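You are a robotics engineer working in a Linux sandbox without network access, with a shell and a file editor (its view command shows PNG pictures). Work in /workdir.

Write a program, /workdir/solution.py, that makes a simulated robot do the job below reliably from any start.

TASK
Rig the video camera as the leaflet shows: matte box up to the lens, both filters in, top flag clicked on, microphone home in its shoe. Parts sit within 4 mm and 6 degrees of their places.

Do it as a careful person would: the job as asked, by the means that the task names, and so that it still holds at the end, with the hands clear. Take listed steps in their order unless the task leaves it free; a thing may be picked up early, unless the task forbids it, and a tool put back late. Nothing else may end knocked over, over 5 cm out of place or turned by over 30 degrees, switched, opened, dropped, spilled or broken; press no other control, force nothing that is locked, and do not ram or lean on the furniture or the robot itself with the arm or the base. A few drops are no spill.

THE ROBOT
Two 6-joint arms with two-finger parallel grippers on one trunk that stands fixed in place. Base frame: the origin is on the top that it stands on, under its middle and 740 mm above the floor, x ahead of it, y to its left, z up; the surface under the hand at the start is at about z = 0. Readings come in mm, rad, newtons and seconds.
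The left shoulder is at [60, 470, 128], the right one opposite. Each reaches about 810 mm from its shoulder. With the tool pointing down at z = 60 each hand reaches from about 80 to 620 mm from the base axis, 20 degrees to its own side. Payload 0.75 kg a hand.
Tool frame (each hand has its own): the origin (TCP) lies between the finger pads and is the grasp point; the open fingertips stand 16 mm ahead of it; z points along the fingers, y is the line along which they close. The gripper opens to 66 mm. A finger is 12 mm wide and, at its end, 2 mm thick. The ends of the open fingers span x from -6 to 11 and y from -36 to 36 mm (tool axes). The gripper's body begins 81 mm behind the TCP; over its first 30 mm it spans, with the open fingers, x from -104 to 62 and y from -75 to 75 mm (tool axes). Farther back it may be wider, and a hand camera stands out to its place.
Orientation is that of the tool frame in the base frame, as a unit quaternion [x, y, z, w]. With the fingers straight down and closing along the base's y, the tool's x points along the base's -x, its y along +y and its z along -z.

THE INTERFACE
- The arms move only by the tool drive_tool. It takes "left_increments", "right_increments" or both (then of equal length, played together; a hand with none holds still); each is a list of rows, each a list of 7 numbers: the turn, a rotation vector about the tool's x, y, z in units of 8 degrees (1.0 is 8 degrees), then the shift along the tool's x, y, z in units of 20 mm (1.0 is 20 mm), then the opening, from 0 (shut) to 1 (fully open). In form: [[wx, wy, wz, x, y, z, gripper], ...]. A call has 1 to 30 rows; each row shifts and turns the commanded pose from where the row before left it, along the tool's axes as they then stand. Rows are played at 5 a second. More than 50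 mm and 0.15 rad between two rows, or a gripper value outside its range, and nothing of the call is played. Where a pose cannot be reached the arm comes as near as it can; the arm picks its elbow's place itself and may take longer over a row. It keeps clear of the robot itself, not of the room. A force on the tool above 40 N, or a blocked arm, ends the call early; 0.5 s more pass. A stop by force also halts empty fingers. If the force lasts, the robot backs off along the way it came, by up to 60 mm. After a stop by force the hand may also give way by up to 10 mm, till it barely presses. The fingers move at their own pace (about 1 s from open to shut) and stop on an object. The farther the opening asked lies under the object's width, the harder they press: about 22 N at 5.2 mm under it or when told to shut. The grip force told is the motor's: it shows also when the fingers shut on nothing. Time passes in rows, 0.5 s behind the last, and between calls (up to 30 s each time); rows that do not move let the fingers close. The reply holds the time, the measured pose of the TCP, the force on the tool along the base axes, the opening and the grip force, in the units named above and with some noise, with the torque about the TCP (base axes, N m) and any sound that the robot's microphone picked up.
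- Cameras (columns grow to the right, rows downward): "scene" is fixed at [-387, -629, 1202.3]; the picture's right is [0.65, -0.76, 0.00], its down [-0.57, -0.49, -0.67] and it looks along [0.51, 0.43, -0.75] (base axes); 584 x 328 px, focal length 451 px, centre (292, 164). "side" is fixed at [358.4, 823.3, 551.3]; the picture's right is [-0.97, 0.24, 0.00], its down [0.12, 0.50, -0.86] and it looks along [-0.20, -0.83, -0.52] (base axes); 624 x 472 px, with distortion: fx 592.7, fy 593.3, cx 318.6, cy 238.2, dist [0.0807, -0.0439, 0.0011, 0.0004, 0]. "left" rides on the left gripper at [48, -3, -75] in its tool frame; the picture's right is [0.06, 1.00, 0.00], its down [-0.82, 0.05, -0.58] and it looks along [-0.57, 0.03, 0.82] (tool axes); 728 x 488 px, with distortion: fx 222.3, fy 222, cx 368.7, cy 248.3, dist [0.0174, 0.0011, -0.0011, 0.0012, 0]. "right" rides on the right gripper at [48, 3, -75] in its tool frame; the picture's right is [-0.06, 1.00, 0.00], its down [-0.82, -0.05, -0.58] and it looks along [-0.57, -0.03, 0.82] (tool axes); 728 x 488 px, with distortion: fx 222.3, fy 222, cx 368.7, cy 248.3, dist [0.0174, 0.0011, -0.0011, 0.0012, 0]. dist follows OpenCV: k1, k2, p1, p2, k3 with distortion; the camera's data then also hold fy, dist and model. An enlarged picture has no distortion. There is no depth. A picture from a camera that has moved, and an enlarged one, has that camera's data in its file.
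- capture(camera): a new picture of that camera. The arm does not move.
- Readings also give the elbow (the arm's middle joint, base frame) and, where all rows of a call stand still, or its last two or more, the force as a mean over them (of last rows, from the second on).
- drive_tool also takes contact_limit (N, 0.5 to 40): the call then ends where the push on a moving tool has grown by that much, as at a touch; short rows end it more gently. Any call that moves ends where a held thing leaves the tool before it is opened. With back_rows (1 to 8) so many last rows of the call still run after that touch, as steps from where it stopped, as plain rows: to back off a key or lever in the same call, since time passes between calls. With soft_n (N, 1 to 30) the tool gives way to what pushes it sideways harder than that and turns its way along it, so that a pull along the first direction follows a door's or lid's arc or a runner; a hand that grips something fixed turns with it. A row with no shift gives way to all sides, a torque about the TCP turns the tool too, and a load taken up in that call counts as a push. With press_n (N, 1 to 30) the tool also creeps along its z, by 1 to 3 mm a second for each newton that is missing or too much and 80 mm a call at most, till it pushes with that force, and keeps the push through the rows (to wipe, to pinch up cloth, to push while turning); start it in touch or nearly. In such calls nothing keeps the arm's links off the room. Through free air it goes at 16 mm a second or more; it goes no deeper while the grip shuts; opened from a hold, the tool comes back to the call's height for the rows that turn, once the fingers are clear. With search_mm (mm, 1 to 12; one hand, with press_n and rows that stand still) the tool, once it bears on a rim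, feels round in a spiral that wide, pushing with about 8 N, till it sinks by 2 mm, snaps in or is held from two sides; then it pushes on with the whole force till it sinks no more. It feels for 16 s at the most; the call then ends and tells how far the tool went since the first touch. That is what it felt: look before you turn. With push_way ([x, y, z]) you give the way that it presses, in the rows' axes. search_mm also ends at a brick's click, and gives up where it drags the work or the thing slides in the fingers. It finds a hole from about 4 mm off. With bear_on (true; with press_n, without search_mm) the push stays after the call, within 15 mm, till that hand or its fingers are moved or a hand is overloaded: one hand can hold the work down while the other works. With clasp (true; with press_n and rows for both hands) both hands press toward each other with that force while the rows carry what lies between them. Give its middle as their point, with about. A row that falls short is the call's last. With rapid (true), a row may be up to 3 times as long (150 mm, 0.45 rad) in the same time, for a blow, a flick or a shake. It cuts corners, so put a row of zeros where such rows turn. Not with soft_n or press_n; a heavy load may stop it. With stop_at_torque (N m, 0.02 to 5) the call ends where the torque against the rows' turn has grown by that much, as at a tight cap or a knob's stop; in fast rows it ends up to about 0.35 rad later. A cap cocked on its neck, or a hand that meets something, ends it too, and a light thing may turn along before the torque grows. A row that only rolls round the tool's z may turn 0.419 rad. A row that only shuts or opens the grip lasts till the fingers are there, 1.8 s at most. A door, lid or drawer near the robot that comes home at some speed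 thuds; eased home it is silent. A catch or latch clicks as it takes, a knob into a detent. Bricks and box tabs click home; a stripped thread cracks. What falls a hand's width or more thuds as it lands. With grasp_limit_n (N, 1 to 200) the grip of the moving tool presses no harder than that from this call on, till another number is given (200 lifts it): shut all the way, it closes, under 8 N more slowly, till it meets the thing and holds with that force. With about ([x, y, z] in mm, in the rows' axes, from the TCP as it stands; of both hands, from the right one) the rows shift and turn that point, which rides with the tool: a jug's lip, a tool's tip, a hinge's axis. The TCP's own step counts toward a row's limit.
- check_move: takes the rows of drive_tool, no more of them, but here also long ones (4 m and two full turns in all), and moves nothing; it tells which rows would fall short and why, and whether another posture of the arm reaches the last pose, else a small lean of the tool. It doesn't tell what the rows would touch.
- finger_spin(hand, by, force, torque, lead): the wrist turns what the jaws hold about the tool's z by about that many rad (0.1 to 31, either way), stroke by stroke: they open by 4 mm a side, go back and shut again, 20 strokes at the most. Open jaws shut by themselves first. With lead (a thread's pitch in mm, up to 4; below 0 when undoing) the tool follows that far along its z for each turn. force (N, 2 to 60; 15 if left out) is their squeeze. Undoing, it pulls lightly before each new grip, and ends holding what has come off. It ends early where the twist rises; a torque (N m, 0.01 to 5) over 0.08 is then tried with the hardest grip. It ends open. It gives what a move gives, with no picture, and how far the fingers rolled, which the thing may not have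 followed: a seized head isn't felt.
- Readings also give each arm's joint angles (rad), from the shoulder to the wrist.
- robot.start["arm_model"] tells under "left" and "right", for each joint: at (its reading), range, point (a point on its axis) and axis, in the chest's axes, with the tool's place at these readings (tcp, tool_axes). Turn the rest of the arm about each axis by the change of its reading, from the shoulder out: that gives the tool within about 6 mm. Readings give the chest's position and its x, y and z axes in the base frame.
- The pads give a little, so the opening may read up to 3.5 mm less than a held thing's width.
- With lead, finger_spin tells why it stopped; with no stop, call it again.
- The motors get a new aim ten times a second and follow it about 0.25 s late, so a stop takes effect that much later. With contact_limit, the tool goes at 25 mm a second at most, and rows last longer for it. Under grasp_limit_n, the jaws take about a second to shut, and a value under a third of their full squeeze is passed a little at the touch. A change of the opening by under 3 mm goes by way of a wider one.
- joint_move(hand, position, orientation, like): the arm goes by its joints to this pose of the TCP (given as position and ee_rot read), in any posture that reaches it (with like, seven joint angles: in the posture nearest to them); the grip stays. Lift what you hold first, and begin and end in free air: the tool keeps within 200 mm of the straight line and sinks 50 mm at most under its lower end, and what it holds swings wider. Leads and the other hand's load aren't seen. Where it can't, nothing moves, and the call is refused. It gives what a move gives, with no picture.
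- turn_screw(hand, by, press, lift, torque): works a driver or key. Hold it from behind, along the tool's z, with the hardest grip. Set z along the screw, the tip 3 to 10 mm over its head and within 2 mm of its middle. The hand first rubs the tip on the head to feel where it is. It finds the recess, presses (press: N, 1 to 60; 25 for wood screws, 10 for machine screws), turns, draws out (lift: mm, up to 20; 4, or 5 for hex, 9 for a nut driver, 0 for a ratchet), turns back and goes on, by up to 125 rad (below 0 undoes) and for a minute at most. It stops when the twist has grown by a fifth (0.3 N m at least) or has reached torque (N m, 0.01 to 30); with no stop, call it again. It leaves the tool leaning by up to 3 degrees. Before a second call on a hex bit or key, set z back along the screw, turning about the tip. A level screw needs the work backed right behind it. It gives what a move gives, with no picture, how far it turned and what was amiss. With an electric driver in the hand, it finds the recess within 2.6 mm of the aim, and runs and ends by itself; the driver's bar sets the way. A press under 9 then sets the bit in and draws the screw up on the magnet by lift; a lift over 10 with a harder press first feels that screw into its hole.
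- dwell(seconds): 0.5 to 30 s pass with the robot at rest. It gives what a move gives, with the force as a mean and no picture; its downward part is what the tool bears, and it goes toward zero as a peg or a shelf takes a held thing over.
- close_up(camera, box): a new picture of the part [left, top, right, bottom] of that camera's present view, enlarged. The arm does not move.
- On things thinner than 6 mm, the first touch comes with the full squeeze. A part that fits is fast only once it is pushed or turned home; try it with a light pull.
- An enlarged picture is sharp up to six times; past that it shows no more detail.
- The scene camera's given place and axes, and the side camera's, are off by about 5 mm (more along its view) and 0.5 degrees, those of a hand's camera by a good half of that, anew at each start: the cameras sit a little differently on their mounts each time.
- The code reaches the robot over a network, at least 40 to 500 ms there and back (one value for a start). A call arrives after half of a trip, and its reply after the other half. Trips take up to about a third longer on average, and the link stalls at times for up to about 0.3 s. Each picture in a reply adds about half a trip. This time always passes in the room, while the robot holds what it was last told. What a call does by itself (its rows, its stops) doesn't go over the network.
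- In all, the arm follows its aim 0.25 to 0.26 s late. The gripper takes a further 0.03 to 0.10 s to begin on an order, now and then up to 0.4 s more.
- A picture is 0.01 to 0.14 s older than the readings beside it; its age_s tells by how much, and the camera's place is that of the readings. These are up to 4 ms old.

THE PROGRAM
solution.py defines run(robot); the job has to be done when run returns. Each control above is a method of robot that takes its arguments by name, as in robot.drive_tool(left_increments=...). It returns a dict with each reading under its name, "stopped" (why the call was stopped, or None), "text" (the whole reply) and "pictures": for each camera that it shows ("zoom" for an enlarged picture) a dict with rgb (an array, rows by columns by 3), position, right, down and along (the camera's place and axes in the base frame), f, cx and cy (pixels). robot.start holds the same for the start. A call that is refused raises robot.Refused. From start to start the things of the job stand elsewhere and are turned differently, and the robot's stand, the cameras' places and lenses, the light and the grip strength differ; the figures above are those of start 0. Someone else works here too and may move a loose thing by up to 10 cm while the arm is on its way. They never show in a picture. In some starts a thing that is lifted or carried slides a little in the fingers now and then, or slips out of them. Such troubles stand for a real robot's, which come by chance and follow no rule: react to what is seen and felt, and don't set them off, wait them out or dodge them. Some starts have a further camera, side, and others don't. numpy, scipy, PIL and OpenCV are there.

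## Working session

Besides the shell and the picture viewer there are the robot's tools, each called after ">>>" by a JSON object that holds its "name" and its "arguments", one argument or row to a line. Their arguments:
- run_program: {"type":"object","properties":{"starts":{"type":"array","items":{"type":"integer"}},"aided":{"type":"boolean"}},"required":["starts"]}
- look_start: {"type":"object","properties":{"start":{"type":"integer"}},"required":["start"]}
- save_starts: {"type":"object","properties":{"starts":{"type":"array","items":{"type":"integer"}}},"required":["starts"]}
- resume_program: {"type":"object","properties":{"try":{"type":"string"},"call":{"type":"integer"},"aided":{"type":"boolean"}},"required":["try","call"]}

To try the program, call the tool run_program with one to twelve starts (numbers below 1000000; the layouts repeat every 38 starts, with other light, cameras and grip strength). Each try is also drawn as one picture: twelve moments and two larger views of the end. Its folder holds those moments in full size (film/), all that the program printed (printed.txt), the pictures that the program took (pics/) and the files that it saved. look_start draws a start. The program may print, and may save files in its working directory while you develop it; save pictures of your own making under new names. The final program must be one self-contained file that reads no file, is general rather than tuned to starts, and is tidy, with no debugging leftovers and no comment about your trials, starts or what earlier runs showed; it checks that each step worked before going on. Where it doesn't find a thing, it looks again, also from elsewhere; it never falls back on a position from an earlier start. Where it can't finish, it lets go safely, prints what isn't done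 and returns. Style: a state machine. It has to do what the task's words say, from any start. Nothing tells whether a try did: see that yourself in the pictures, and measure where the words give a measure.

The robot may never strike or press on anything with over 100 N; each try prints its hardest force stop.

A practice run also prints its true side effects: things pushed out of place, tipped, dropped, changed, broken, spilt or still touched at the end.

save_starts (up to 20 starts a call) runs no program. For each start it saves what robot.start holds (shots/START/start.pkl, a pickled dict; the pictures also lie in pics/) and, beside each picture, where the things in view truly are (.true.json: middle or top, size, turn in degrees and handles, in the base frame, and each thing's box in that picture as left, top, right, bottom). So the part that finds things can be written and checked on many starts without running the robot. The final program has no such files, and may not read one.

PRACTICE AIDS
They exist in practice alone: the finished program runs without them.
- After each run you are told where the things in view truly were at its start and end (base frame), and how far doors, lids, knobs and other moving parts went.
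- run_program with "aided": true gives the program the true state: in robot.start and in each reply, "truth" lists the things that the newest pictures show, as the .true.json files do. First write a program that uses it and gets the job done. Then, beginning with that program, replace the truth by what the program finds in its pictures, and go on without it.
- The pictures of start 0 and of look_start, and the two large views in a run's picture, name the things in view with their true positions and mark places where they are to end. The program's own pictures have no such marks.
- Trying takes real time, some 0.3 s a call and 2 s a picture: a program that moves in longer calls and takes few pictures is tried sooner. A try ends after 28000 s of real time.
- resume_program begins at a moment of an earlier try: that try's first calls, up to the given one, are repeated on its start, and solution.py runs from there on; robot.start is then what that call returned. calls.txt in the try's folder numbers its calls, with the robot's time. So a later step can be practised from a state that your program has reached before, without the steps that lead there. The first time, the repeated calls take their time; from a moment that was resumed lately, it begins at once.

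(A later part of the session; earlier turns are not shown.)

>>> {"name": "run_program", "arguments": {
  "starts": [24,33,31,25,26,29,34,35],
  "aided": true
}}

```text
start 24: the program ran to its end; ended at 1765 s after 731 calls; force stops 0; side effects: none; picture: runs/021_start24/film.png
truly, at the start (base frame, mm): matte box middle [371.0, -160.0, 75.0], turned 62.0 degrees; red filter middle [515.0, 289.0, 61.0], turned -105.0 degrees; blue filter middle [527.0, 336.0, 61.0], turned -105.0 degrees; orange microphone middle [473.0, 166.0, 22.0], turned 35.0 degrees; top flag middle [135.0, -320.0, 8.0], turned -179.0 degrees; video camera middle [318.0, 70.0, 88.0], turned -90.0 degrees; filter stand middle [521.0, 312.0, 15.0], turned -105.0 degrees
truly, at the end (base frame, mm): matte box middle [318.0, -18.0, 97.0], turned -90.0 degrees; red filter middle [509.0, 239.0, 61.0], turned -69.0 degrees; blue filter middle [317.0, 1.0, 136.0], turned 90.0 degrees; orange microphone middle [473.0, 166.0, 22.0], turned 35.0 degrees; top flag middle [135.0, -320.0, 8.0], turned -179.0 degrees; video camera middle [318.0, 70.0, 88.0], turned -90.0 degrees; filter stand middle [499.0, 264.0, 15.0], turned -69.0 degrees
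lift: simulated slip red
plan: there is no way to grip the red filter and set it down better
plan: there is no way to grip the blue filter and set it down better
choose: the blue filter or the video camera was not found
choose: the blue filter or the video camera was not found
choose: the blue filter or the video camera was not found
choose: the blue filter or the video camera was not found
Not in place: blue filter, top flag, microphone
box b0 0.7>0.6; red b0 0.2>0.9; RELOC; RELOC; RELOC; RELOC

start 33: the program ran to its end; ended at 484 s after 226 calls; force stops 0; side effects: none; picture: runs/021_start33/film.png
truly, at the start (base frame, mm): matte box middle [145.0, -162.0, 75.0], turned -142.0 degrees; red filter middle [500.0, 295.0, 61.0], turned -105.0 degrees; blue filter middle [512.0, 342.0, 61.0], turned -105.0 degrees; orange microphone middle [305.0, 261.0, 22.0], turned -157.0 degrees; top flag middle [136.0, -325.0, 8.0], turned 112.0 degrees; video camera middle [318.0, 70.0, 88.0], turned -90.0 degrees; filter stand middle [506.0, 318.0, 15.0], turned -105.0 degrees; leaflet middle [523.0, 2.0, 133.0], turned -89.0 degrees
truly, at the end (base frame, mm): matte box middle [318.0, -17.0, 97.0], turned -90.0 degrees; red filter middle [454.0, 229.0, 20.0], turned 61.0 degrees; blue filter middle [512.0, 342.0, 61.0], turned -105.0 degrees; orange microphone middle [305.0, 261.0, 22.0], turned -157.0 degrees; top flag middle [136.0, -325.0, 8.0], turned 112.0 degrees; video camera middle [318.0, 70.0, 88.0], turned -90.0 degrees; filter stand middle [506.0, 318.0, 15.0], turned -105.0 degrees
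lift: stopped in row 16 (left hand): the held thing left the tool; the commanded pose is now the measured one
lift: stopped in row 17 (left hand): the held thing left the tool; the commanded pose is now the measured one
lift: simulated slip red
plan: there is no way to grip the red filter and set it down better
plan: there is no way to grip the red filter and set it down better
plan: there is no way to grip the red filter and set it down better
Not in place: red filter, blue filter, top flag, microphone
box b1 0.0>-0.2; RELOC; RELOC; RELOC

start 31: the program ran to its end; ended at 352 s after 179 calls; force stops 0; side effects: none; picture: runs/021_start31/film.png
truly, at the start (base frame, mm): matte box middle [320.0, -158.0, 75.0], turned 173.0 degrees; red filter middle [494.0, 243.0, 61.0], turned -81.0 degrees; blue filter middle [486.0, 291.0, 61.0], turned -81.0 degrees; orange microphone middle [246.0, 381.0, 22.0], turned -89.0 degrees; top flag middle [122.0, -325.0, 8.0], turned -155.0 degrees; video camera middle [318.0, 70.0, 88.0], turned -90.0 degrees; filter stand middle [490.0, 267.0, 15.0], turned -81.0 degrees
truly, at the end (base frame, mm): matte box middle [318.0, -17.0, 97.0], turned -90.0 degrees; red filter middle [503.0, 274.0, 72.0], turned -85.0 degrees; blue filter middle [486.0, 294.0, 61.0], turned -81.0 degrees; orange microphone middle [246.0, 381.0, 22.0], turned -89.0 degrees; top flag middle [122.0, -325.0, 8.0], turned -155.0 degrees; video camera middle [318.0, 70.0, 88.0], turned -90.0 degrees; filter stand middle [490.0, 267.0, 15.0], turned -81.0 degrees
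lift: simulated slip red
approach: the hand does not get to the red filter
plan: there is no way to grip the red filter and set it down better
plan: there is no way to grip the red filter and set it down better
plan: there is no way to grip the red filter and set it down better
plan: there is no way to grip the red filter and set it down better
plan: there is no way to grip the red filter and set it down better
Not in place: red filter, blue filter, top flag, microphone
box b0 0.2>0.2; RELOC; RELOC

start 25: the program ran to its end; ended at 562 s after 287 calls; force stops 0; side effects: none; picture: runs/021_start25/film.png
truly, at the start (base frame, mm): matte box middle [178.0, -156.0, 75.0], turned -15.0 degrees; red filter middle [501.0, 267.0, 61.0], turned -94.0 degrees; blue filter middle [504.0, 314.0, 61.0], turned -94.0 degrees; orange microphone middle [163.0, 233.0, 22.0], turned 21.0 degrees; top flag middle [325.0, -289.0, 8.0], turned -135.0 degrees; video camera middle [318.0, 70.0, 88.0], turned -90.0 degrees; filter stand middle [503.0, 290.0, 15.0], turned -94.0 degrees; leaflet middle [550.0, -33.0, 133.0], turned -82.0 degrees
truly, at the end (base frame, mm): matte box middle [318.0, -17.0, 97.0], turned -90.0 degrees; red filter middle [317.0, 2.0, 136.0], turned -90.0 degrees; blue filter middle [501.0, 263.0, 34.0], turned 79.0 degrees; orange microphone middle [163.0, 233.0, 22.0], turned 21.0 degrees; top flag middle [325.0, -289.0, 8.0], turned -135.0 degrees; video camera middle [318.0, 70.0, 88.0], turned -90.0 degrees; filter stand middle [502.0, 291.0, 15.0], turned -95.0 degrees
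lift: simulated slip red
lift: simulated slip blue
plan: there is no way to grip the blue filter and set it down better
plan: there is no way to grip the blue filter and set it down better
plan: there is no way to grip the blue filter and set it down better
plan: there is no way to grip the blue filter and set it down better
plan: there is no way to grip the blue filter and set it down better
plan: there is no way to grip the blue filter and set it down better
plan: there is no way to grip the blue filter and set it down better
plan: there is no way to grip the blue filter and set it down better
Not in place: blue filter, top flag, microphone
box b0 0.4>0.3; red b0 -0.1>0.5

start 26: the program ran to its end; ended at 858 s after 468 calls; force stops 0; side effects: none; picture: runs/021_start26/film.png
truly, at the start (base frame, mm): matte box middle [419.0, -146.0, 75.0], turned -97.0 degrees; red filter middle [279.0, 321.0, 61.0], turned -81.0 degrees; blue filter middle [272.0, 368.0, 61.0], turned -81.0 degrees; orange microphone middle [534.0, 412.0, 22.0], turned -166.0 degrees; top flag middle [202.0, -364.0, 8.0], turned -92.0 degrees; video camera middle [318.0, 70.0, 88.0], turned -90.0 degrees; filter stand middle [276.0, 344.0, 15.0], turned -81.0 degrees
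truly, at the end (base frame, mm): matte box middle [318.0, -18.0, 97.0], turned -90.0 degrees; red filter middle [318.0, 1.0, 136.0], turned -90.0 degrees; blue filter middle [318.0, -11.0, 136.0], turned -90.0 degrees; orange microphone middle [318.0, 134.0, 190.0], turned -88.0 degrees; top flag middle [318.0, -62.0, 172.0], turned -90.0 degrees; filter stand middle [275.0, 345.0, 15.0], turned -82.0 degrees; video camera middle [318.0, 70.0, 88.0], turned -90.0 degrees
insert: stopped in row 11 (left hand): the held thing left the tool; the commanded pose is now the measured one
lift: simulated slip blue
lift: simulated slip flag
lift: simulated slip mic
carry: the left arm was stopped on its way (stopped in row 9 (left hand): the held thing left the tool; the commanded pose is now the measured one)
The video camera is rigged.
box b0 0.8>0.3; box b0 0.1>0.3; RELOC; blue b0 0.6>1.1; RELOC; flag b0 0.7>1.2; mic b0 1.2>2.0

start 29: the program ran to its end; ended at 1177 s after 515 calls; force stops 0; side effects: none; picture: runs/021_start29/film.png
truly, at the start (base frame, mm): matte box middle [185.0, -374.0, 75.0], turned 66.0 degrees; red filter middle [304.0, 340.0, 61.0], turned -68.0 degrees; blue filter middle [286.0, 384.0, 61.0], turned -68.0 degrees; orange microphone middle [487.0, 221.0, 22.0], turned 4.0 degrees; top flag middle [330.0, -179.0, 8.0], turned 83.0 degrees; video camera middle [318.0, 70.0, 88.0], turned -90.0 degrees; filter stand middle [295.0, 362.0, 15.0], turned -68.0 degrees; leaflet middle [526.0, -241.0, 133.0], turned -89.0 degrees
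truly, at the end (base frame, mm): matte box middle [318.0, -17.0, 97.0], turned -90.0 degrees; red filter middle [318.0, 2.0, 136.0], turned -90.0 degrees; blue filter middle [11.0, 252.0, 37.0], turned -98.0 degrees; orange microphone middle [487.0, 221.0, 22.0], turned 4.0 degrees; top flag middle [330.0, -179.0, 8.0], turned 83.0 degrees; filter stand middle [294.0, 360.0, 15.0], turned -67.0 degrees; video camera middle [318.0, 70.0, 88.0], turned -90.0 degrees; leaflet middle [526.0, -241.0, 133.0], turned -89.0 degrees
lift: simulated slip red
grasp: the red filter is not held as it should be
lift: simulated slip blue
grasp: the blue filter is not held as it should be
plan: there is no way to grip the blue filter and set it down better
plan: there is no way to grip the blue filter and set it down better
plan: there is no way to grip the blue filter and set it down better
survey: the left arm was stopped on its way (out of reach)
plan: there is no way to grip the blue filter and set it down better
plan: there is no way to grip the blue filter and set it down better
Not in place: blue filter, top flag, microphone
box b0 0.3>0.3; RELOC; RELOC; RELOC; red b0 0.1>0.3; RELOC

start 34: the program ran to its end; ended at 1488 s after 672 calls; force stops 0; side effects: none; picture: runs/021_start34/film.png
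truly, at the start (base frame, mm): matte box middle [324.0, -214.0, 75.0], turned -82.0 degrees; red filter middle [251.0, 299.0, 61.0], turned -120.0 degrees; blue filter middle [275.0, 340.0, 61.0], turned -120.0 degrees; orange microphone middle [411.0, 201.0, 22.0], turned 37.0 degrees; top flag middle [256.0, -371.0, 8.0], turned -130.0 degrees; video camera middle [268.0, 20.0, 88.0], turned -90.0 degrees; filter stand middle [263.0, 320.0, 15.0], turned -120.0 degrees; leaflet middle [538.0, -137.0, 133.0], turned -93.0 degrees
truly, at the end (base frame, mm): matte box middle [268.0, -67.0, 97.0], turned -90.0 degrees; red filter middle [267.0, -48.0, 136.0], turned -90.0 degrees; blue filter middle [268.0, -60.0, 136.0], turned -90.0 degrees; orange microphone middle [268.0, 83.0, 190.0], turned -90.0 degrees; top flag middle [268.0, -111.0, 172.0], turned -90.0 degrees; filter stand middle [263.0, 320.0, 15.0], turned -120.0 degrees; video camera middle [268.0, 20.0, 88.0], turned -90.0 degrees; leaflet middle [538.0, -137.0, 133.0], turned -93.0 degrees
lift: stopped in row 13 (right hand): the held thing left the tool; the commanded pose is now the measured one
lift: the red filter is no longer in the hand
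grasp: the red filter is not held as it should be
grasp: the red filter is not held as it should be
grasp: the red filter is not held as it should be
lift: stopped in row 15 (right hand): the held thing left the tool; the commanded pose is now the measured one
lift: simulated slip red
lift: stopped in row 15 (left hand): the held thing left the tool; the commanded pose is now the measured one
lift: simulated slip blue
lift: simulated slip flag
lift: simulated slip mic
The video camera is rigged.
box b1 -0.0>0.5; RELOC; red b0 0.7>1.4; blue b0 -0.2>0.6; RELOC; flag b0 0.1>1.5; mic b0 1.4>0.3

start 35: the program ran to its end; ended at 274 s after 152 calls; force stops 0; side effects: none; picture: runs/021_start35/film.png
truly, at the start (base frame, mm): matte box middle [259.0, -223.0, 75.0], turned 135.0 degrees; red filter middle [455.0, 238.0, 61.0], turned -103.0 degrees; blue filter middle [466.0, 285.0, 61.0], turned -103.0 degrees; orange microphone middle [109.0, 140.0, 22.0], turned 60.0 degrees; top flag middle [113.0, -118.0, 8.0], turned -109.0 degrees; video camera middle [268.0, 20.0, 88.0], turned -90.0 degrees; filter stand middle [461.0, 262.0, 15.0], turned -103.0 degrees; leaflet middle [502.0, -114.0, 133.0], turned -84.0 degrees
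truly, at the end (base frame, mm): matte box middle [268.0, -67.0, 97.0], turned -90.0 degrees; red filter middle [432.0, 175.0, 21.0], turned 76.0 degrees; blue filter middle [465.0, 286.0, 61.0], turned -104.0 degrees; orange microphone middle [109.0, 140.0, 22.0], turned 60.0 degrees; top flag middle [113.0, -118.0, 8.0], turned -109.0 degrees; filter stand middle [459.0, 263.0, 15.0], turned -104.0 degrees; video camera middle [268.0, 20.0, 88.0], turned -90.0 degrees; leaflet middle [502.0, -114.0, 133.0], turned -84.0 degrees
lift: simulated slip red
plan: there is no way to grip the red filter and set it down better
plan: there is no way to grip the red filter and set it down better
plan: there is no way to grip the red filter and set it down better
plan: there is no way to grip the red filter and set it down better
plan: there is no way to grip the red filter and set it down better
plan: there is no way to grip the red filter and set it down better
plan: there is no way to grip the red filter and set it down better
plan: there is no way to grip the red filter and set it down better
Not in place: red filter, blue filter, top flag, microphone
box b0 0.2>0.2
```

```bash
cd /workdir; ls; wc -l src/* exp/*.py tools/*; cat tools/build.sh tools/bd.sh; ls runs | tail -20
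```

```text
__pycache__
exp
pics
runs
shots
solution.py
src
start0
tools
view
    97 src/a_geom.py
   170 src/b_shape.py
   145 src/c_models.py
   141 src/d_image.py
   165 src/e_arm.py
   255 src/f_world.py
    93 src/g_search.py
    90 src/g_vision.py
   105 src/h_plan.py
   217 src/j_hands.py
   122 src/k_find.py
   179 src/l_fit.py
   286 src/m_job.py
    69 exp/base0.py
    57 exp/collect1.py
    66 exp/devwrap.py
    72 exp/e1.py
    27 exp/e2.py
    30 exp/e3.py
    27 exp/e4.py
    37 exp/e5.py
    10 exp/f1.py
    25 exp/guard.py
    31 exp/ident.py
    24 exp/job.py
    16 exp/pick.py
    12 exp/setup.py
    13 exp/slips.py
    58 tools/ba.py
    24 tools/ba_box.pkl
    19 tools/ba_flag.pkl
     9 tools/ba_mic.pkl
    22 tools/ba_red.pkl
    14 tools/ba_rig.pkl
     2 tools/bd.sh
    10 tools/bl.py
     3 tools/build.sh
    19 tools/cons.py
    39 tools/dev.py
     0 tools/dims_box.json
     0 tools/dims_flag.json
     0 tools/dims_mic.json
     0 tools/dims_rig.json
     0 tools/dims_stand.json
    11 tools/ed.py
    19 tools/find1.py
    47 tools/finger.py
   109 tools/fitdims.py
    15 tools/grips.py
    21 tools/ident.py
    21 tools/ident2.py
    22 tools/jl.py
    22 tools/kin.py
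    32 tools/kin2.py
     3 tools/lg.sh
    18 tools/mont.py
    22 tools/ortho.py
    22 tools/ov.py
    24 tools/paints.py
    76 tools/pm.py
    68 tools/pm2.py
    11 tools/poses_box.pkl
    13 tools/poses_flag.pkl
     2 tools/poses_mic.pkl
    33 tools/poses_rig.pkl
    10 tools/poses_stand.pkl
    16 tools/push.py
    19 tools/rec.py
     9 tools/show1.py
    12 tools/slips.py
    13 tools/table.py
     9 tools/views.py
    13 tools/wide.py
  3512 total
#!/bin/bash
# build.sh [dev files...]
cd /workdir; cat src/*.py "$@" > solution.py; python3 -m py_compile solution.py && wc -l solution.py
#!/bin/bash
/workdir/tools/build.sh exp/devwrap.py exp/job.py
018_start30
019_start10
019_start13
019_start15
019_start16
019_start17
019_start22
019_start23
019_start24
019_start30
019_start32
020_start24
021_start24
021_start25
021_start26
021_start29
021_start31
021_start33
021_start34
021_start35
```

```bash
cd /workdir; cat src/m_job.py
```

```text
# --------------------------------------------------------------------- job

class Job:
    """The state machine: each state does one step, checks it, and returns the next state or raises a Setback."""

    def __init__(self, robot):
        self.robot = robot
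        self.arms = {hand: Arm(robot, hand) for hand in OTHER}
        self.world = World(self.arms)
        self.vision = Vision(robot, self.world)
        self.hands = Hands(self.world, self.vision)
        self.finder = Finder(self.hands)
        self.name = self.work = self.origin = self.layover = None
        self.flag_fast = self.reviewed = False
        self.attempts, self.setbacks = dict.fromkeys(PARTS, 0), 0

    def run(self):
        state = self.survey
        while state:
            try:
                state = state()
            except (Setback, self.robot.Refused) as setback:
                print(f'{state.__name__}: {setback}')
                self.setbacks += 1
                state = self.report if state == self.give_up else self.recover if self.setbacks < 16 else self.give_up

    def mounted(self, name):
        return name in self.world.things() and self.world.parent[name] == PLACES[name][0]

    def seated(self, name, mm):
        miss = self.hands.miss(name)
        return self.mounted(name) and norm(miss[:3]) < mm and norm(miss[3:]) < 5 * DEG and (name != 'flag' or self.flag_fast)

    def holding(self):
        return self.work is not None and self.world.parent[self.work.name] == self.work.hand

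    def eye_part(self):
        """Has the working hand's camera confirm the part where it lies; tells what it saw."""
        parent = self.world.parent[self.name]
        return self.vision.look(self.work.hand, [parent, self.name] if parent in SHAPES else [self.name])

    def eye_load(self):
        if not self.work.gauge():
            raise Setback(f'the {TITLES[self.name]} is not held as it should be')

    def let_go(self, parent):
        """Opens the hand on a part that rests on `parent`, and draws back from it."""
        work = self.work
        work.arm.grip(min(work.grip.opening, work.grip.width + (6 if work.name == 'blue' else 10)))
        self.world.attach(work.name, parent)
        self.world.loosen(work.name, spread6(1.5, 1.5), shift(*SHAPES[work.name].middle))
        self.hands.glide(work.hand, backed(self.world.where(work.hand), 45), pace=6, free=False)
        work.arm.opening = Arm.FULL_GAP

    def put_down(self, parent, place):
        """Lowers the held part onto a place, given in the frame of what will bear it, and lets go."""
        work, world = self.work, self.world
        place = world.where(parent) @ place
        self.hands.goto(work.hand, world.joints_for(work.hand, shift(z=LIFT) @ place @ world.where(work.hand, work.name)))
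        work.gauge()
        work.move(shift(z=-1) @ place @ world.where(work.hand, work.name))
        self.let_go(parent)

    # States

    def survey(self):
        for hand in self.arms:
            self.hands.park(hand)
        self.finder.find(('leaflet', 'rig', 'red', 'blue', 'box', 'mic', 'flag'))
        if 'rig' in self.world.lost:
            raise Setback('the video camera was not found')
        for hand in self.arms:
            self.hands.park(hand)
            self.vision.look(hand, ['rig'])
            self.vision.look(hand, [name for name in self.world.things() if name != 'leaflet'])
        return self.choose

    def choose(self):
        """Picks the first part, in the leaflet's order, that is not in its place."""
        self.name = next((name for name in PARTS if not self.seated(name, 2.2 if self.attempts[name] < 3 else 3.5)), None)
        if self.name is None:
            return self.report if self.reviewed else self.review
        self.attempts[self.name] += 1
        if self.attempts[self.name] > 9:
            return self.give_up
        if self.name == 'box' and self.mounted('flag'):
            self.name = 'flag'
        self.reviewed = False
        if not self.finder.find(['rig', self.name]):
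            raise Setback(f'the {TITLES[self.name]} or the video camera was not found')
        if self.hands.engaged(self.name):
            self.world.attach(self.name, PLACES[self.name][0])
        return self.plan

    def plan(self):
        """Chooses a hand and a grip: to fit the part at once or, where none serves, to set it down better first."""
        for hand in self.arms:
            self.hands.park(hand)
        part = PARTS[self.name]
        options = list(itertools.product(self.arms, part.grips))
        chosen, self.layover = self.hands.choose_grip(self.name, options), None
        if chosen is None:
            chosen, self.layover = self.hands.choose_layover(self.name, options, part.ups)
        self.work = Fitting(self.hands, self.name, *chosen)
        return self.approach

    def approach(self):
        """Brings the open fingers round the part, looking at it again at each step."""
        work, world = self.work, self.world
        self.hands.failed_grips.append((work.hand, world.joints_for(work.hand, work.pick_up())))
        work.arm.opening = work.grip.opening
        self.hands.goto(work.hand, world.joints_for(work.hand, work.pick_up(STANDOFF)))
        for back, pace in ((22, 7), (0, 3), (0, 0)):
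            if self.name not in self.eye_part():
                return self.relocate
            if pace:
                self.hands.glide(work.hand, work.pick_up(back), pace=pace)
        self.hands.trim(work.hand, work.pick_up(), np.eye(4), spread6((1.2, 0.8, 1.2), 0.7))
        if norm((work.pick_up() - world.where(work.hand))[:3, 3]) > 5:
            raise Setback(f'the hand does not get to the {TITLES[self.name]}')
        return self.grasp

    def relocate(self):
        """The part is not where it was: backs off and looks for it afresh."""
        hand, last = self.work.hand, self.world.where(self.name)
        self.hands.glide(hand, self.work.pick_up(STANDOFF), pace=7)
        self.hands.goto(hand, Room(self.world, hand).raised(self.work.arm.q, 90, 50))
        seen = self.eye_part()
        if not seen:
            self.finder.lose(self.name)
        elif self.name not in seen:
            self.finder.drop(self.name, last)
        self.finder.spot(hand, [self.name])
        if not self.finder.find([self.name]):
            self.finder.drop(self.name, last)
        return self.choose

    def grasp(self):
        work, world, mounted = self.work, self.world, self.mounted(self.name)
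        work.arm.grip(0)
        work.arm.clicked = False
        self.origin = world.parent[self.name], world.value[self.name]
        world.attach(self.name, work.hand)
        self.eye_load()
        self.hands.failed_grips.pop()
        self.finder.fallen.pop(self.name, None)
        return self.observe if mounted else self.lift

    def lift(self):
        """Raises the part till it is clear of what it stood on or in."""
        work = self.work
        for height, enough in ((LIFT, 8), (20, 0), (20, 0), (20, 0)):
            if Room(self.world, work.hand, alone=True).clearance(work.arm.q) < enough:
                work.move(shift(z=height) @ self.world.where(work.hand), pace=3)
                self.eye_load()
        return self.carry if self.layover is None else self.set_down

    def set_down(self):
        """Leaves a part that lay badly, or sits badly in the hand, on the table, to take it anew."""
        if self.layover is None or self.work.slipped():
            hand, grip = self.work.as_held()
            ups = [unit(k * Z - grip.pose[:3, 2]) for k in (3, 1, 0)]
            self.layover = self.hands.choose_layover(self.name, [(hand, grip)], PARTS[self.name].ups + ups)[1]
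        self.put_down(None, self.layover)
        self.finder.fallen[self.name] = self.layover
        return self.choose

    def carry(self):
        """Brings the part to its opening, with a halt on the way to see that it still sits well."""
        work, free = self.work, OTHER[self.work.hand]
        if not any(self.vision.look(camera, ['rig']) for camera in (free, *self.vision.fixed, work.hand)):
            self.finder.lose('rig')
        if not self.finder.find(['rig'], [free]):
            raise Setback('the video camera was not found')
        self.hands.park(free)
        for out in (36, 14, 14):
            if work.slipped() and not self.hands.choose_grip(self.name, [work.as_held()]):
                return self.set_down
            q = self.world.joints_for(work.hand, shift(z=out * (self.name == 'mic')) @ work.goal(-out))
            if abs(q - work.arm.q) @ Arm.LEVER > 15 and (out < 20 or work.arm.leeway(q) > 0.1):
                self.hands.goto(work.hand, q)
                self.eye_load()
                work.look(work.hand)
        return self.observe

    def observe(self):
        work = self.work
        reserved = [self.world.joints_for(work.hand, work.goal(work.part.slide))]
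        before = self.hands.home(self.name, work.part.slide + 4)
        self.hands.watch(OTHER[work.hand], (self.name, work.host), apply(before, work.part.nose),
                         work.part.across @ before[:3, :3].T, reserved)
        work.inspect()
        if not work.engaged():
            work.line_up()
        return self.insert

    def insert(self):
        work = self.work
        if work.nearly_home():
            return self.seat
        if work.balks > 14:
            raise Setback(f'the {TITLES[self.name]} does not go in')
        work.advance()
        return self.insert

    def seat(self):
        work = self.work
        for attempt in range(7):
            waiting = self.name == 'flag' and not self.flag_fast
            work.press(2 + attempt * (2.0 if waiting else 0.3))
            self.flag_fast |= self.name == 'flag' and work.arm.clicked
            if work.shortfall() < 0.7 + 0.25 * attempt and (self.flag_fast or not waiting):
                break
        return self.release

    def release(self):
        self.let_go(self.work.host)
        self.work.inspect()
        return self.check_box

    def check_box(self):
        """Takes a close look at how the matte box meets the lens, since it slides at a touch."""
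        world, hand = self.world, self.work.hand
        self.hands.park(OTHER[hand])
        spot = apply(world.where('rig'), LENS_FRONT)
        self.hands.watch(hand, ('box', 'rig'), spot, world.where('rig')[:3, :1].T)
        world.loosen('box', spread6((1.5, 0.3, 0.3), 0.4), shift(*SHAPES['box'].middle))
        for radius in (130, 70):
            self.vision.look(hand, ['rig', 'box'], spot + radius * directions(30))
            if self.hands.engaged('box'):
                self.hands.confine('box')
        return self.choose

    def review(self):
        """Sees that each part is still on the finished rig, and takes the hands away."""
        hands = self.work.hand, OTHER[self.work.hand]
        for name, part in PARTS.items():
            self.world.loosen(name, spread6(0.1 + 0.5 * abs(part.way), 0.2))
        seen = self.vision.look(hands[0], ['rig', *PARTS])
        for hand in hands:
            for name in PARTS:
                spot = apply(self.world.where(name), SHAPES[name].middle)
                if name not in seen and self.hands.watch(hand, (name, 'rig'), spot, np.eye(3)):
                    seen += self.vision.look(hand, ['rig', *PARTS]) + self.vision.look(hand, [name])
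            self.hands.park(hand)
        for name in reversed(PARTS):
            if name not in seen:
                self.finder.drop(name, self.world.where(name))
        self.reviewed = True
        return self.choose

    def recover(self):
        """After a setback: goes on with a part that is still held, else starts afresh."""
        work = self.work
        if self.holding() and work.held():
            known = work.gauge()
            if work.engaged() and not (known and work.back_out()):
                return self.release
            self.work = Fitting(self.hands, self.name, work.hand, work.grip)
            return self.lift if known else self.set_down
        if self.holding():
            self.let_go(None)
            self.finder.drop(self.name, self.world.where(self.name))
            self.finder.spot(work.hand, [self.name])
        elif self.name in self.finder.fallen and self.name in self.world.things():
            self.finder.drop(self.name, self.world.where(self.name))
        return self.survey

    def give_up(self):
        """Sets down what is held, where it has entered or where it came from, and takes the hands away."""
        work = self.work
        if self.holding() and work.held() and not work.engaged():
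            self.put_down(*self.origin)
        elif self.holding():
            self.let_go(work.host if work.held() else None)
        for hand in self.arms:
            self.hands.park(hand)
        return self.report

    def report(self):
        undone = [TITLES[name] for name in PARTS if not self.seated(name, 4)]
        print('Not in place: ' + ', '.join(undone) if undone else 'The video camera is rigged.')


def run(robot):
    Job(robot).run()
```

```bash
cd /workdir; cat src/a_geom.py src/b_shape.py src/c_models.py
```

```text
import collections
import functools
import itertools

import cv2
import numpy as np
from scipy.sparse.csgraph import dijkstra
from scipy.spatial import ConvexHull
from scipy.spatial.distance import cdist
from scipy.spatial.transform import Rotation

# ---------------------------------------------------------------- geometry

X, Y, Z = np.eye(3)
DEG = np.pi / 180


def rot(v):
    return cv2.Rodrigues(np.asarray(v, float))[0]


def rotvec(R):
    return Rotation.from_matrix(R[:3, :3]).as_rotvec()


def pose(R=None, p=(0, 0, 0)):
    T = np.eye(4)
    if R is not None:
        T[:3, :3] = R
    T[:3, 3] = p
    return T


def shift(x=0.0, y=0.0, z=0.0):
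    return pose(None, (x, y, z))


def turn(v):
    return pose(rot(v))


def inv(T):
    return pose(T[:3, :3].T, -T[:3, :3].T @ T[:3, 3])


def apply(T, P):
    return np.asarray(P, float) @ T[:3, :3].T + T[:3, 3]


def norm(v):
    return np.linalg.norm(v, axis=-1)


def unit(v):
    v = np.asarray(v, float)
    return v / np.maximum(norm(v), 1e-12)[..., None]


def nudge(d):
    """The pose of a shift and a rotation vector, given as six numbers."""
    return pose(rot(d[3:]), d[:3])


def offset(T):
    return np.r_[T[:3, 3], rotvec(T)]


def adjoint(T):
    """Carries a small motion from the axes of T to those that T is given in."""
    R = T[:3, :3]
    A = np.zeros((6, 6))
    A[:3, :3] = A[3:, 3:] = R
    A[:3, 3:] = np.cross(T[:3, 3], R.T).T
    return A


def upright(up):
    """The shortest turn that brings a direction to the vertical."""
    axis = np.cross(up, Z)
    return turn(np.arccos(np.clip(up[2], -1, 1)) * (unit(axis) if axis.any() else Y))


def directions(n):
    """So many directions, spread evenly."""
    z, a = 1 - (2 * np.arange(n) + 1) / n, 2.39996 * np.arange(n)
    return np.c_[np.sqrt(1 - z * z) * np.cos(a), np.sqrt(1 - z * z) * np.sin(a), z]


def corners(*spans):
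    return np.array(list(itertools.product(*spans)), float)


def spread6(mm, degrees):
    """Six standard deviations: three of place and three of turn."""
    return np.r_[np.broadcast_to(mm, 3), np.broadcast_to(degrees, 3) * DEG]


# ------------------------------------------------------------------ shapes

class Shape:
    """A rigid thing: convex solids that hide what lies behind them, and points along its edges."""

    STEP = 1.43

    def __init__(self):
        self.planes, self.hulls, self.paints, self.rows = [], [], [], []

    def solid(self, normals, points, paint):
        normals, points = np.array(normals, float), np.array(points, float)
        self.planes.append(np.c_[normals, (points @ normals.T).max(0)])
        self.hulls.append(points)
        self.paints.append(paint)

    def hull(self, points, paint='black'):
        self.solid(np.unique(ConvexHull(points).equations[:, :3].round(3), axis=0), points, paint)

    def mark(self, at, along, out, spread, radius, weight, owner):
        """Edge points: the surface curves round `at` with `radius`, its normals within acos(spread) of `out`."""
        rows = np.empty((len(at), 14))
        rows[:, 0:3], rows[:, 3:6], rows[:, 6:9] = at, along, out
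        rows[:, 9:] = spread, radius, weight, owner, len(self.rows)
        self.rows.append(rows)

    def line(self, a, b, out, spread=2.0, radius=0.0, weight=1.0, owner=-1):
        a, b = np.array(a, float), np.array(b, float)
        n = max(1, int((norm(b - a) - 1.1) / self.STEP))
        s = (np.arange(n)[:, None] + 1.0) / (n + 1)
        self.mark(a + s * (b - a), unit(b - a), out, spread, radius, weight, owner)

    def outline(self, points, out, weight=1.0):
        for a, b in zip(points, np.roll(points, -1, 0)):
            self.line(a, b, out, weight=weight)

    def ring(self, centre, axis, radius, lean=0.0, spread=2.0, weight=1.0, owner=-1):
        """A circle; the surface's normal there leans outward from the axis by `lean`."""
        e = spokes(axis, max(10, int(2 * np.pi * radius / self.STEP)))
        out = np.cos(lean) * axis + np.sin(lean) * e
        self.mark(np.array(centre) + radius * e, np.cross(axis, e), out, spread, 0.0, weight, owner)

    def block(self, xs, ys, zs, paint, bevel=0.0, weight=1.0):
        spans = np.sort([xs, ys, zs], 1).astype(float)
        self.solid([X, -X, Y, -Y, Z, -Z], corners(*spans), paint)
        core = spans + [bevel, -bevel]
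        for k, i, j in itertools.product(range(3), (0, 1), (0, 1)):
            u, v = (k + 1) % 3, (k + 2) % 3
            ends, out = np.empty((2, 3)), np.zeros(3)
            ends[:, k], ends[:, u], ends[:, v] = core[k], core[u, i], core[v, j]
            out[u], out[v] = 2 * i - 1, 2 * j - 1
            self.line(*ends, unit(out), 0.707, bevel, weight, len(self.planes) - 1)

    def turned(self, origin, axis, profile, paint, weight=1.0):
        """A convex turned part; the profile lists (place along the axis, radius)."""
        origin, e = np.array(origin, float), spokes(axis, 12)
        self.solid([*e, axis, -axis], np.vstack([origin + s * axis + r * e for s, r in profile]), paint)
        owner, leans = len(self.planes) - 1, [np.pi]
        for (s0, r0), (s1, r1) in zip(profile, profile[1:]):
            leans.append(np.arctan2(s1 - s0, r0 - r1))
            for side in (1, -1) if r0 == r1 else ():
                self.line(origin + s0 * axis, origin + s1 * axis, side * e[0], -1.0, r0, weight, owner)
        for (s, r), a, b in zip(profile, leans, leans[1:] + [0.0]):
            self.ring(origin + s * axis, axis, r, (a + b) / 2, np.cos((a - b) / 2), weight, owner)

    def plate(self, polygon, zs, paint):
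        """A convex polygon, counter-clockwise, drawn out along z."""
        a = np.c_[polygon, np.zeros(len(polygon))]
        b = np.roll(a, -1, 0)
        outs = unit(np.cross(b - a, Z))
        self.solid([*outs, Z, -Z], [*(a + zs[0] * Z), *(a + zs[1] * Z)], paint)
        for p, q, out in zip(a, b, outs):
            for z, side in zip(zs, (-Z, Z)):
                self.line(p + z * Z, q + z * Z, unit(out + side), 0.707, 0.0, 1.0, len(self.planes) - 1)

    def done(self):
        """Stacks the solids; where two meet, their edge is dropped if they are flush, and else faces the nook."""
        self.first = np.cumsum([0] + [len(p) for p in self.planes[:-1]])
        self.planes = np.vstack(self.planes)
        self.points = np.vstack(self.hulls)
        self.low, self.high = self.points.min(0), self.points.max(0)
        self.middle = (self.low + self.high) / 2
        self.reach = norm(self.points - self.middle).max()
        rows = np.vstack(self.rows) if self.rows else np.zeros((0, 14))
        out, side = rows[:, 6:9], np.cross(rows[:, 3:6], rows[:, 6:9])
        apex = rows[:, :3] + 1.414 * rows[:, 10:11] * out
        around = np.array([out, side, -side])
        empty = np.array([self.depth(apex + 0.4 * d) <= 0 for d in around])
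        square = abs(rows[:, 9] - 0.707) < 0.01
        nook = square & (empty.sum(0) == 1)
        rows[nook, :3], rows[nook, 6:9], rows[nook, 9:11] = apex[nook], (around * empty[..., None]).sum(0)[nook], (2, 0)
        rows[nook, 12] = -1
        self.rows = rows[(~square | empty.all(0) | nook) & (rows[:, 11] > 0)]
        return self

    def skin(self):
        """Points spread over the solids, for judging clearance."""
        share = np.linspace(0, 1, 9)[:, None, None, None]
        P = np.vstack([(share * h[:, None] + (1 - share) * h).reshape(-1, 3) for h in self.hulls])
        P = P[np.argsort(-norm(P - self.middle))]
        return P[np.unique(np.floor(P / (6 + 0.13 * self.reach)), axis=0, return_index=True)[1]]

    def flesh(self):
        """For each kind of paint, points spread inside the solids that bear it."""
        random, found = np.random.default_rng(0), {}
        for hull, paint in zip(self.hulls, self.paints):
            count = int(np.prod(np.sort(np.ptp(hull, axis=0))[1:]) / 10)
            inside = random.dirichlet(np.full(len(hull), 2.5 / len(hull)), count) @ hull
            found.setdefault('plain' if paint in ('black', 'grey', 'steel') else paint, []).extend(inside)
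        return {paint: random.permutation(P)[:32] for paint, P in found.items() if paint not in ('glass', 'wood')}

    def depth(self, P):
        """About how deep the points lie inside (negative outside)."""
        d = self.planes[:, 3] - P @ self.planes[:, :3].T
        return np.minimum.reduceat(d, self.first, 1).max(1)

    def entry(self, eye, P, grow):
        """For each point and solid, where on the way from the eye to the point the solid begins (inf: missed)."""
        den = (P - eye) @ self.planes[:, :3].T
        den[abs(den) < 1e-9] = 1e-9
        t = (self.planes[:, 3] + grow - self.planes[:, :3] @ eye) / den
        enter = np.maximum.reduceat(np.where(den < 0, t, -np.inf), self.first, 1)
        leave = np.minimum.reduceat(np.where(den > 0, t, np.inf), self.first, 1)
        return np.where((enter < leave) & (enter > 0), enter, np.inf)

    def hit(self, eye, P, grow):
        """Where on the way from the eye to each point, 0 to 1, the shape begins (over 1: it is not in the way)."""
        ray, found = P - eye, np.full(len(P), np.inf)
        nearest = np.clip(ray @ (self.middle - eye) / (ray * ray).sum(1), 0, 1)
        close = norm(eye + nearest[:, None] * ray - self.middle) < self.reach + 2 * grow
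        if close.any():
            found[close] = self.entry(eye, P[close], grow).min(1)
        return found

    def resting(self, up):
        """The pose in which the shape lies on the table with this direction of it upward."""
        T = upright(up)
        return shift(z=-apply(T, self.points)[:, 2].min()) @ T

    def contour(self, eye):
        """Where each edge point appears from the eye, whether it is on a silhouette, and whether it faces the eye."""
        at, along, out = self.rows[:, :3], self.rows[:, 3:6], self.rows[:, 6:9]
        spread, radius = self.rows[:, 9], self.rows[:, 10]
        back = eye - at
        back -= along * (back * along).sum(1)[:, None]
        lean = np.minimum(radius / np.maximum(norm(back), 1e-6), 0.9)[:, None]
        back = unit(back)
        n = np.cross(along, back)
        n *= np.where((n * out).sum(1) < 0, -1, 1)[:, None]
        n = n * np.sqrt(1 - lean ** 2) + back * lean
        rim = (n * out).sum(1) >= spread
        front = (unit(eye - at) * out).sum(1) > 0.15 * (spread > 1)
        return at + radius[:, None] * np.where(rim[:, None], n, out), rim, rim | (front & (radius < 2) & (abs(spread - 0.97) > 0.035))

    def unhidden(self, eye, k, P):
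        """Which of the edge points k, lying at P, no other solid of the shape hides."""
        hit = self.entry(eye, P, -0.12) < 1
        owner = self.rows[k, 12].astype(int)
        hit[np.flatnonzero(owner >= 0), owner[owner >= 0]] = False
        return ~hit.any(1)


def spokes(axis, n):
    u = unit(np.cross(axis, Y if abs(axis[1]) < 0.9 else X))
    a = 2 * np.pi * np.arange(n)[:, None] / n
    return np.cos(a) * u + np.sin(a) * np.cross(axis, u)


# ------------------------------------------------------------------ models
# Each thing's x points the way the lens does, and its origin lies under its middle.

def rig_shape():
    s = Shape()
    s.block((-125.1, 79.7), (-55, 55), (2, 13), 'steel', 1.4, 0.6)
    s.block((-100, -20.3), (-44.7, 44.7), (13, 55.3), 'black', 1.5)
    s.block((-85, -36), (-28, 28), (55.3, 79.5), 'steel', 1.2, 0.3)
    s.block((-110.35, -10.35), (-40, 40), (79.5, 167.9), 'grey', 4.9)
    s.turned((0, 0, 122.55), X, [(-10.35, 29.4), (57.8, 29.4), (59.05, 27.85)], 'black')
    for x in (21.5, 24.3):
        s.ring((x, 0, 122.55), X, 29.4, np.pi / 2, weight=2, owner=len(s.planes) - 1)
    s.ring((59.05, 0, 122.55), X, 23.05)
    s.ring((-25.1, -40, 146.7), -Y, 7.2)
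    s.outline([(-102.5, -40, 113), (-42.3, -40, 113), (-42.3, -40, 155.6), (-102.5, -40, 155.6)], -Y)
    for side in (-1, 1):
        s.turned((0, 30.1 * side, 37.2), X, [(-20.3, 7.5), (122.85, 7.5), (125, 6)], 'steel')
        s.block((-77.4, -47.4), (10.6 * side, 13.45 * side), (167.9, 171.9), 'steel', 0.4)
        s.block((-75.4, -47.4), (7 * side, 13.45 * side), (171.9, 175), 'steel', 0.4)
    s.block((-47.4, -43.4), (-13.45, 13.45), (167.9, 175), 'steel', 0.4)
    return s.done()


def box_shape():
    s = Shape()
    wide, slot, floor, top = 46, 37.9, 59.85, 141.85
    s.block((-27.95, 11.9), (-wide, wide), (0, 31.85), 'black')
    s.block((-25.9, -0.15), (-15.8, 15.8), (31.85, 54.9), 'black', 1.3)
    for side in (-1, 1):
        s.ring((-27.95, 30.1 * side, 15.85), -X, 7.9, weight=2)
        s.ring((11.9, 30.1 * side, 15.85), X, 7.9, weight=2)
        s.block((-28, 1.6), (slot * side, wide * side), (floor, top), 'black', 0.65)
        s.block((1.6, 28), (43.05 * side, wide * side), (57.9, 137), 'black', 0.65)
        s.block((-15.3, -11.1), (30.2 * side, slot * side), (floor, top), 'black', 0.65, 0.5)
        s.turned((17, 12 * side, 0), Z, [(top, 2.95), (148.85, 2.95), (150, 1.8)], 'steel')
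        s.line((1.6, wide * side, floor), (1.6, wide * side, top), side * Y)
        s.line((-28, slot * side, floor), (-28, slot * side, top), -X)
    s.line((1.6, -wide, top), (1.6, wide, top), Z, weight=2)
    for xs in ((-28, -24.1), (-2.45, 1.6)):
        s.block(xs, (-slot, slot), (125.85, top), 'black', 0.65)
        s.block(xs, (-slot, slot), (floor, 75.9), 'black', 0.65)
        for side in (-1, 1):
            s.block(xs, (25 * side, slot * side), (75.9, 125.85), 'black', 0.65)
    s.block((-28, 1.6), (-wide, wide), (54.9, floor), 'black', 0.65)
    s.block((1.6, 28), (-wide, wide), (54.9, 57.9), 'black', 0.65)
    s.block((1.6, 28), (-wide, wide), (137, top), 'black', 0.65)
    return s.done()


def filter_shape(colour, side):
    s = Shape()
    s.block((-4, 4), (-37, 37), (0, 12), colour, 1.15)
    s.block((-4, 4), (-37, 37), (67.9, 81.9), colour, 1.15)
    s.block((-4, 4), (-37, -28), (12, 67.9), colour, 1.15)
    s.block((-4, 4), (28, 37), (12, 67.9), colour, 1.15)
    s.block((-1, 1), (-28, 28), (12, 67.9), 'glass')
    s.block((-4, 4), (8 * side, 34.05 * side), (81.9, 106), colour, 2.1)
    return s.done()


def stand_shape():
    s = Shape()
    s.block((-55, 55), (-52, 52), (0, 29.9), 'wood')
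    for x in (-24, 24):
        s.outline([(x - 5, -38.1, 29.9), (x + 5, -38.1, 29.9), (x + 5, 38.1, 29.9), (x - 5, 38.1, 29.9)], Z)
    return s.done()


def flag_shape():
    s = Shape()
    s.block((-35.5, -17.5), (-21, 21), (0, 15.9), 'grey')
    half = [(-17.5, 46.05), (28.7, 55.05), (32.3, 54.45), (34.9, 52.15), (35.8, 49.05)]
    s.plate([(x, -y) for x, y in half] + half[::-1], (0, 1.8), 'black')
    for y, (z, out) in itertools.product((-12.1, 12.1), ((0, -Z), (15.9, Z))):
        s.outline([(-30, y - 3.47, z), (-23, y - 3.47, z), (-23, y + 3.47, z), (-30, y + 3.47, z)], out, 2)
    return s.done()


def mic_shape():
    s = Shape()
    s.block((-6.1, 17.9), (-10, 10), (0, 3.4), 'black', 0.4)
    s.block((-2.1, 13.85), (-5.95, 5.95), (3.4, 22), 'black', 0.6)
    s.turned((0, 0, 30), X, [(-39.35, 10.25), (-38.25, 11.5), (0.85, 11.5)], 'black')
    s.turned((0, 0, 30), X, [(0.85, 11.9), (3.9, 14), (34.85, 14), (41, 11)], 'orange')
    return s.done()


def leaflet_shape():
    s = Shape()
    face = np.array([(-210, -96, 1), (210, -96, 1), (210, 53, 265), (-210, 53, 265)])
    out = unit(np.cross(face[1] - face[0], face[2] - face[1]))
    s.hull([*face, *(face - 3 * out)], 'paper')
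    s.hull([(x, y, z) for x in (-200, 200) for y, z in ((-90, 0), (96, 0), (20, 195))], 'paper')
    s.outline(face, out, 2)
    return s.done()


@functools.lru_cache(None)
def hand_shape(gap):
    """The gripper in its tool frame; its edges are those of the fingers that its own camera sees."""
    s = Shape()
    tip = [(-1.35, 0, 15), (8.25, 0, 15), (-1.35, 2.5, 15), (8.25, 2.5, 15)]
    knuckle = [(-22.7, 5.8, -45), (20.7, 5.8, -45), (-22.7, 27.5, -45), (20.7, 27.5, -45)]
    for side in (-1, 1):
        def placed(points):
            return (np.array(points) + [0, gap / 2, 0]) * [1, side, 1]
        s.hull(placed(tip + knuckle))
        s.hull(placed([*knuckle, *corners((-26, 26), (6, 40), (-42, -84))]))
        for a, b in (((-1.35, 0, 15), (-22.7, 5.8, -45)), ((8.25, 0, 14.9), (-1.35, 0, 15)),
                     ((8.25, 2.55, 14.9), (15.5, 17.1, -20)), ((4.1, 2.6, -12), (7.85, 4.35, -30))):
            s.line(*placed([a, b]), unit([1, -0.5 * side, -1]), weight=2)
    for spans in (((-30, 25), (-75, 75), (-118, -84)), ((-38, 30), (-38, 38), (-225, -118)),
                  ((-114, -38), (-26, 26), (-165, -98)), ((25, 66), (-16, 16), (-105, -86))):
        s.hull(corners(*spans))
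    return s.done()


def post_shape(*lengths):
    """Round bars, each given by its ends and its radius."""
    s = Shape()
    for a, b, radius in lengths:
        along = np.subtract(b, a)
        s.turned(a, unit(along), [(0, radius), (norm(along), radius)], 'black', 0)
    return s.done()


SHAPES = {'rig': rig_shape(), 'box': box_shape(), 'stand': stand_shape(), 'flag': flag_shape(), 'mic': mic_shape(),
          'red': filter_shape('red', -1), 'blue': filter_shape('blue', 1), 'leaflet': leaflet_shape()}
LIMB = post_shape((-35 * Z, 335 * Z, 48))
PEDESTAL = post_shape((-128 * Z, -115 * Z, 110), (-115 * Z, -45 * Z, 70), (-45 * Z, 20 * Z, 50))
TRUNK = post_shape((0 * Z, 60 * Z, 48), (60 * Z, 105 * Z, 38), ((-14, 0, 100), (-168, 0, 564), 22),
                   ((-168, 0, 564), (-168, 0, 720), 22), ((-130, -50, 665), (-130, 50, 665), 35))

# Where each part belongs: on what, and where in the frame of that.
PLACES = {'box': ('rig', shift(87.05, 0, 21.35)),
          'red': ('box', shift(-19.65, 0, 60.85)),
          'blue': ('box', shift(-6.8, 0, 60.85)),
          'flag': ('box', shift(43.5, 0, 141.85)),
          'mic': ('rig', shift(-65.3, 0, 168.1))}
LENS_FRONT = (59.05, 0, 135)
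IN_STAND = {'red': shift(24, 0, 8), 'blue': shift(-24, 0, 8)}
TITLES = {'rig': 'video camera', 'box': 'matte box', 'red': 'red filter', 'blue': 'blue filter', 'flag': 'top flag',
          'mic': 'microphone', 'stand': 'filter stand', 'leaflet': 'leaflet'}
```

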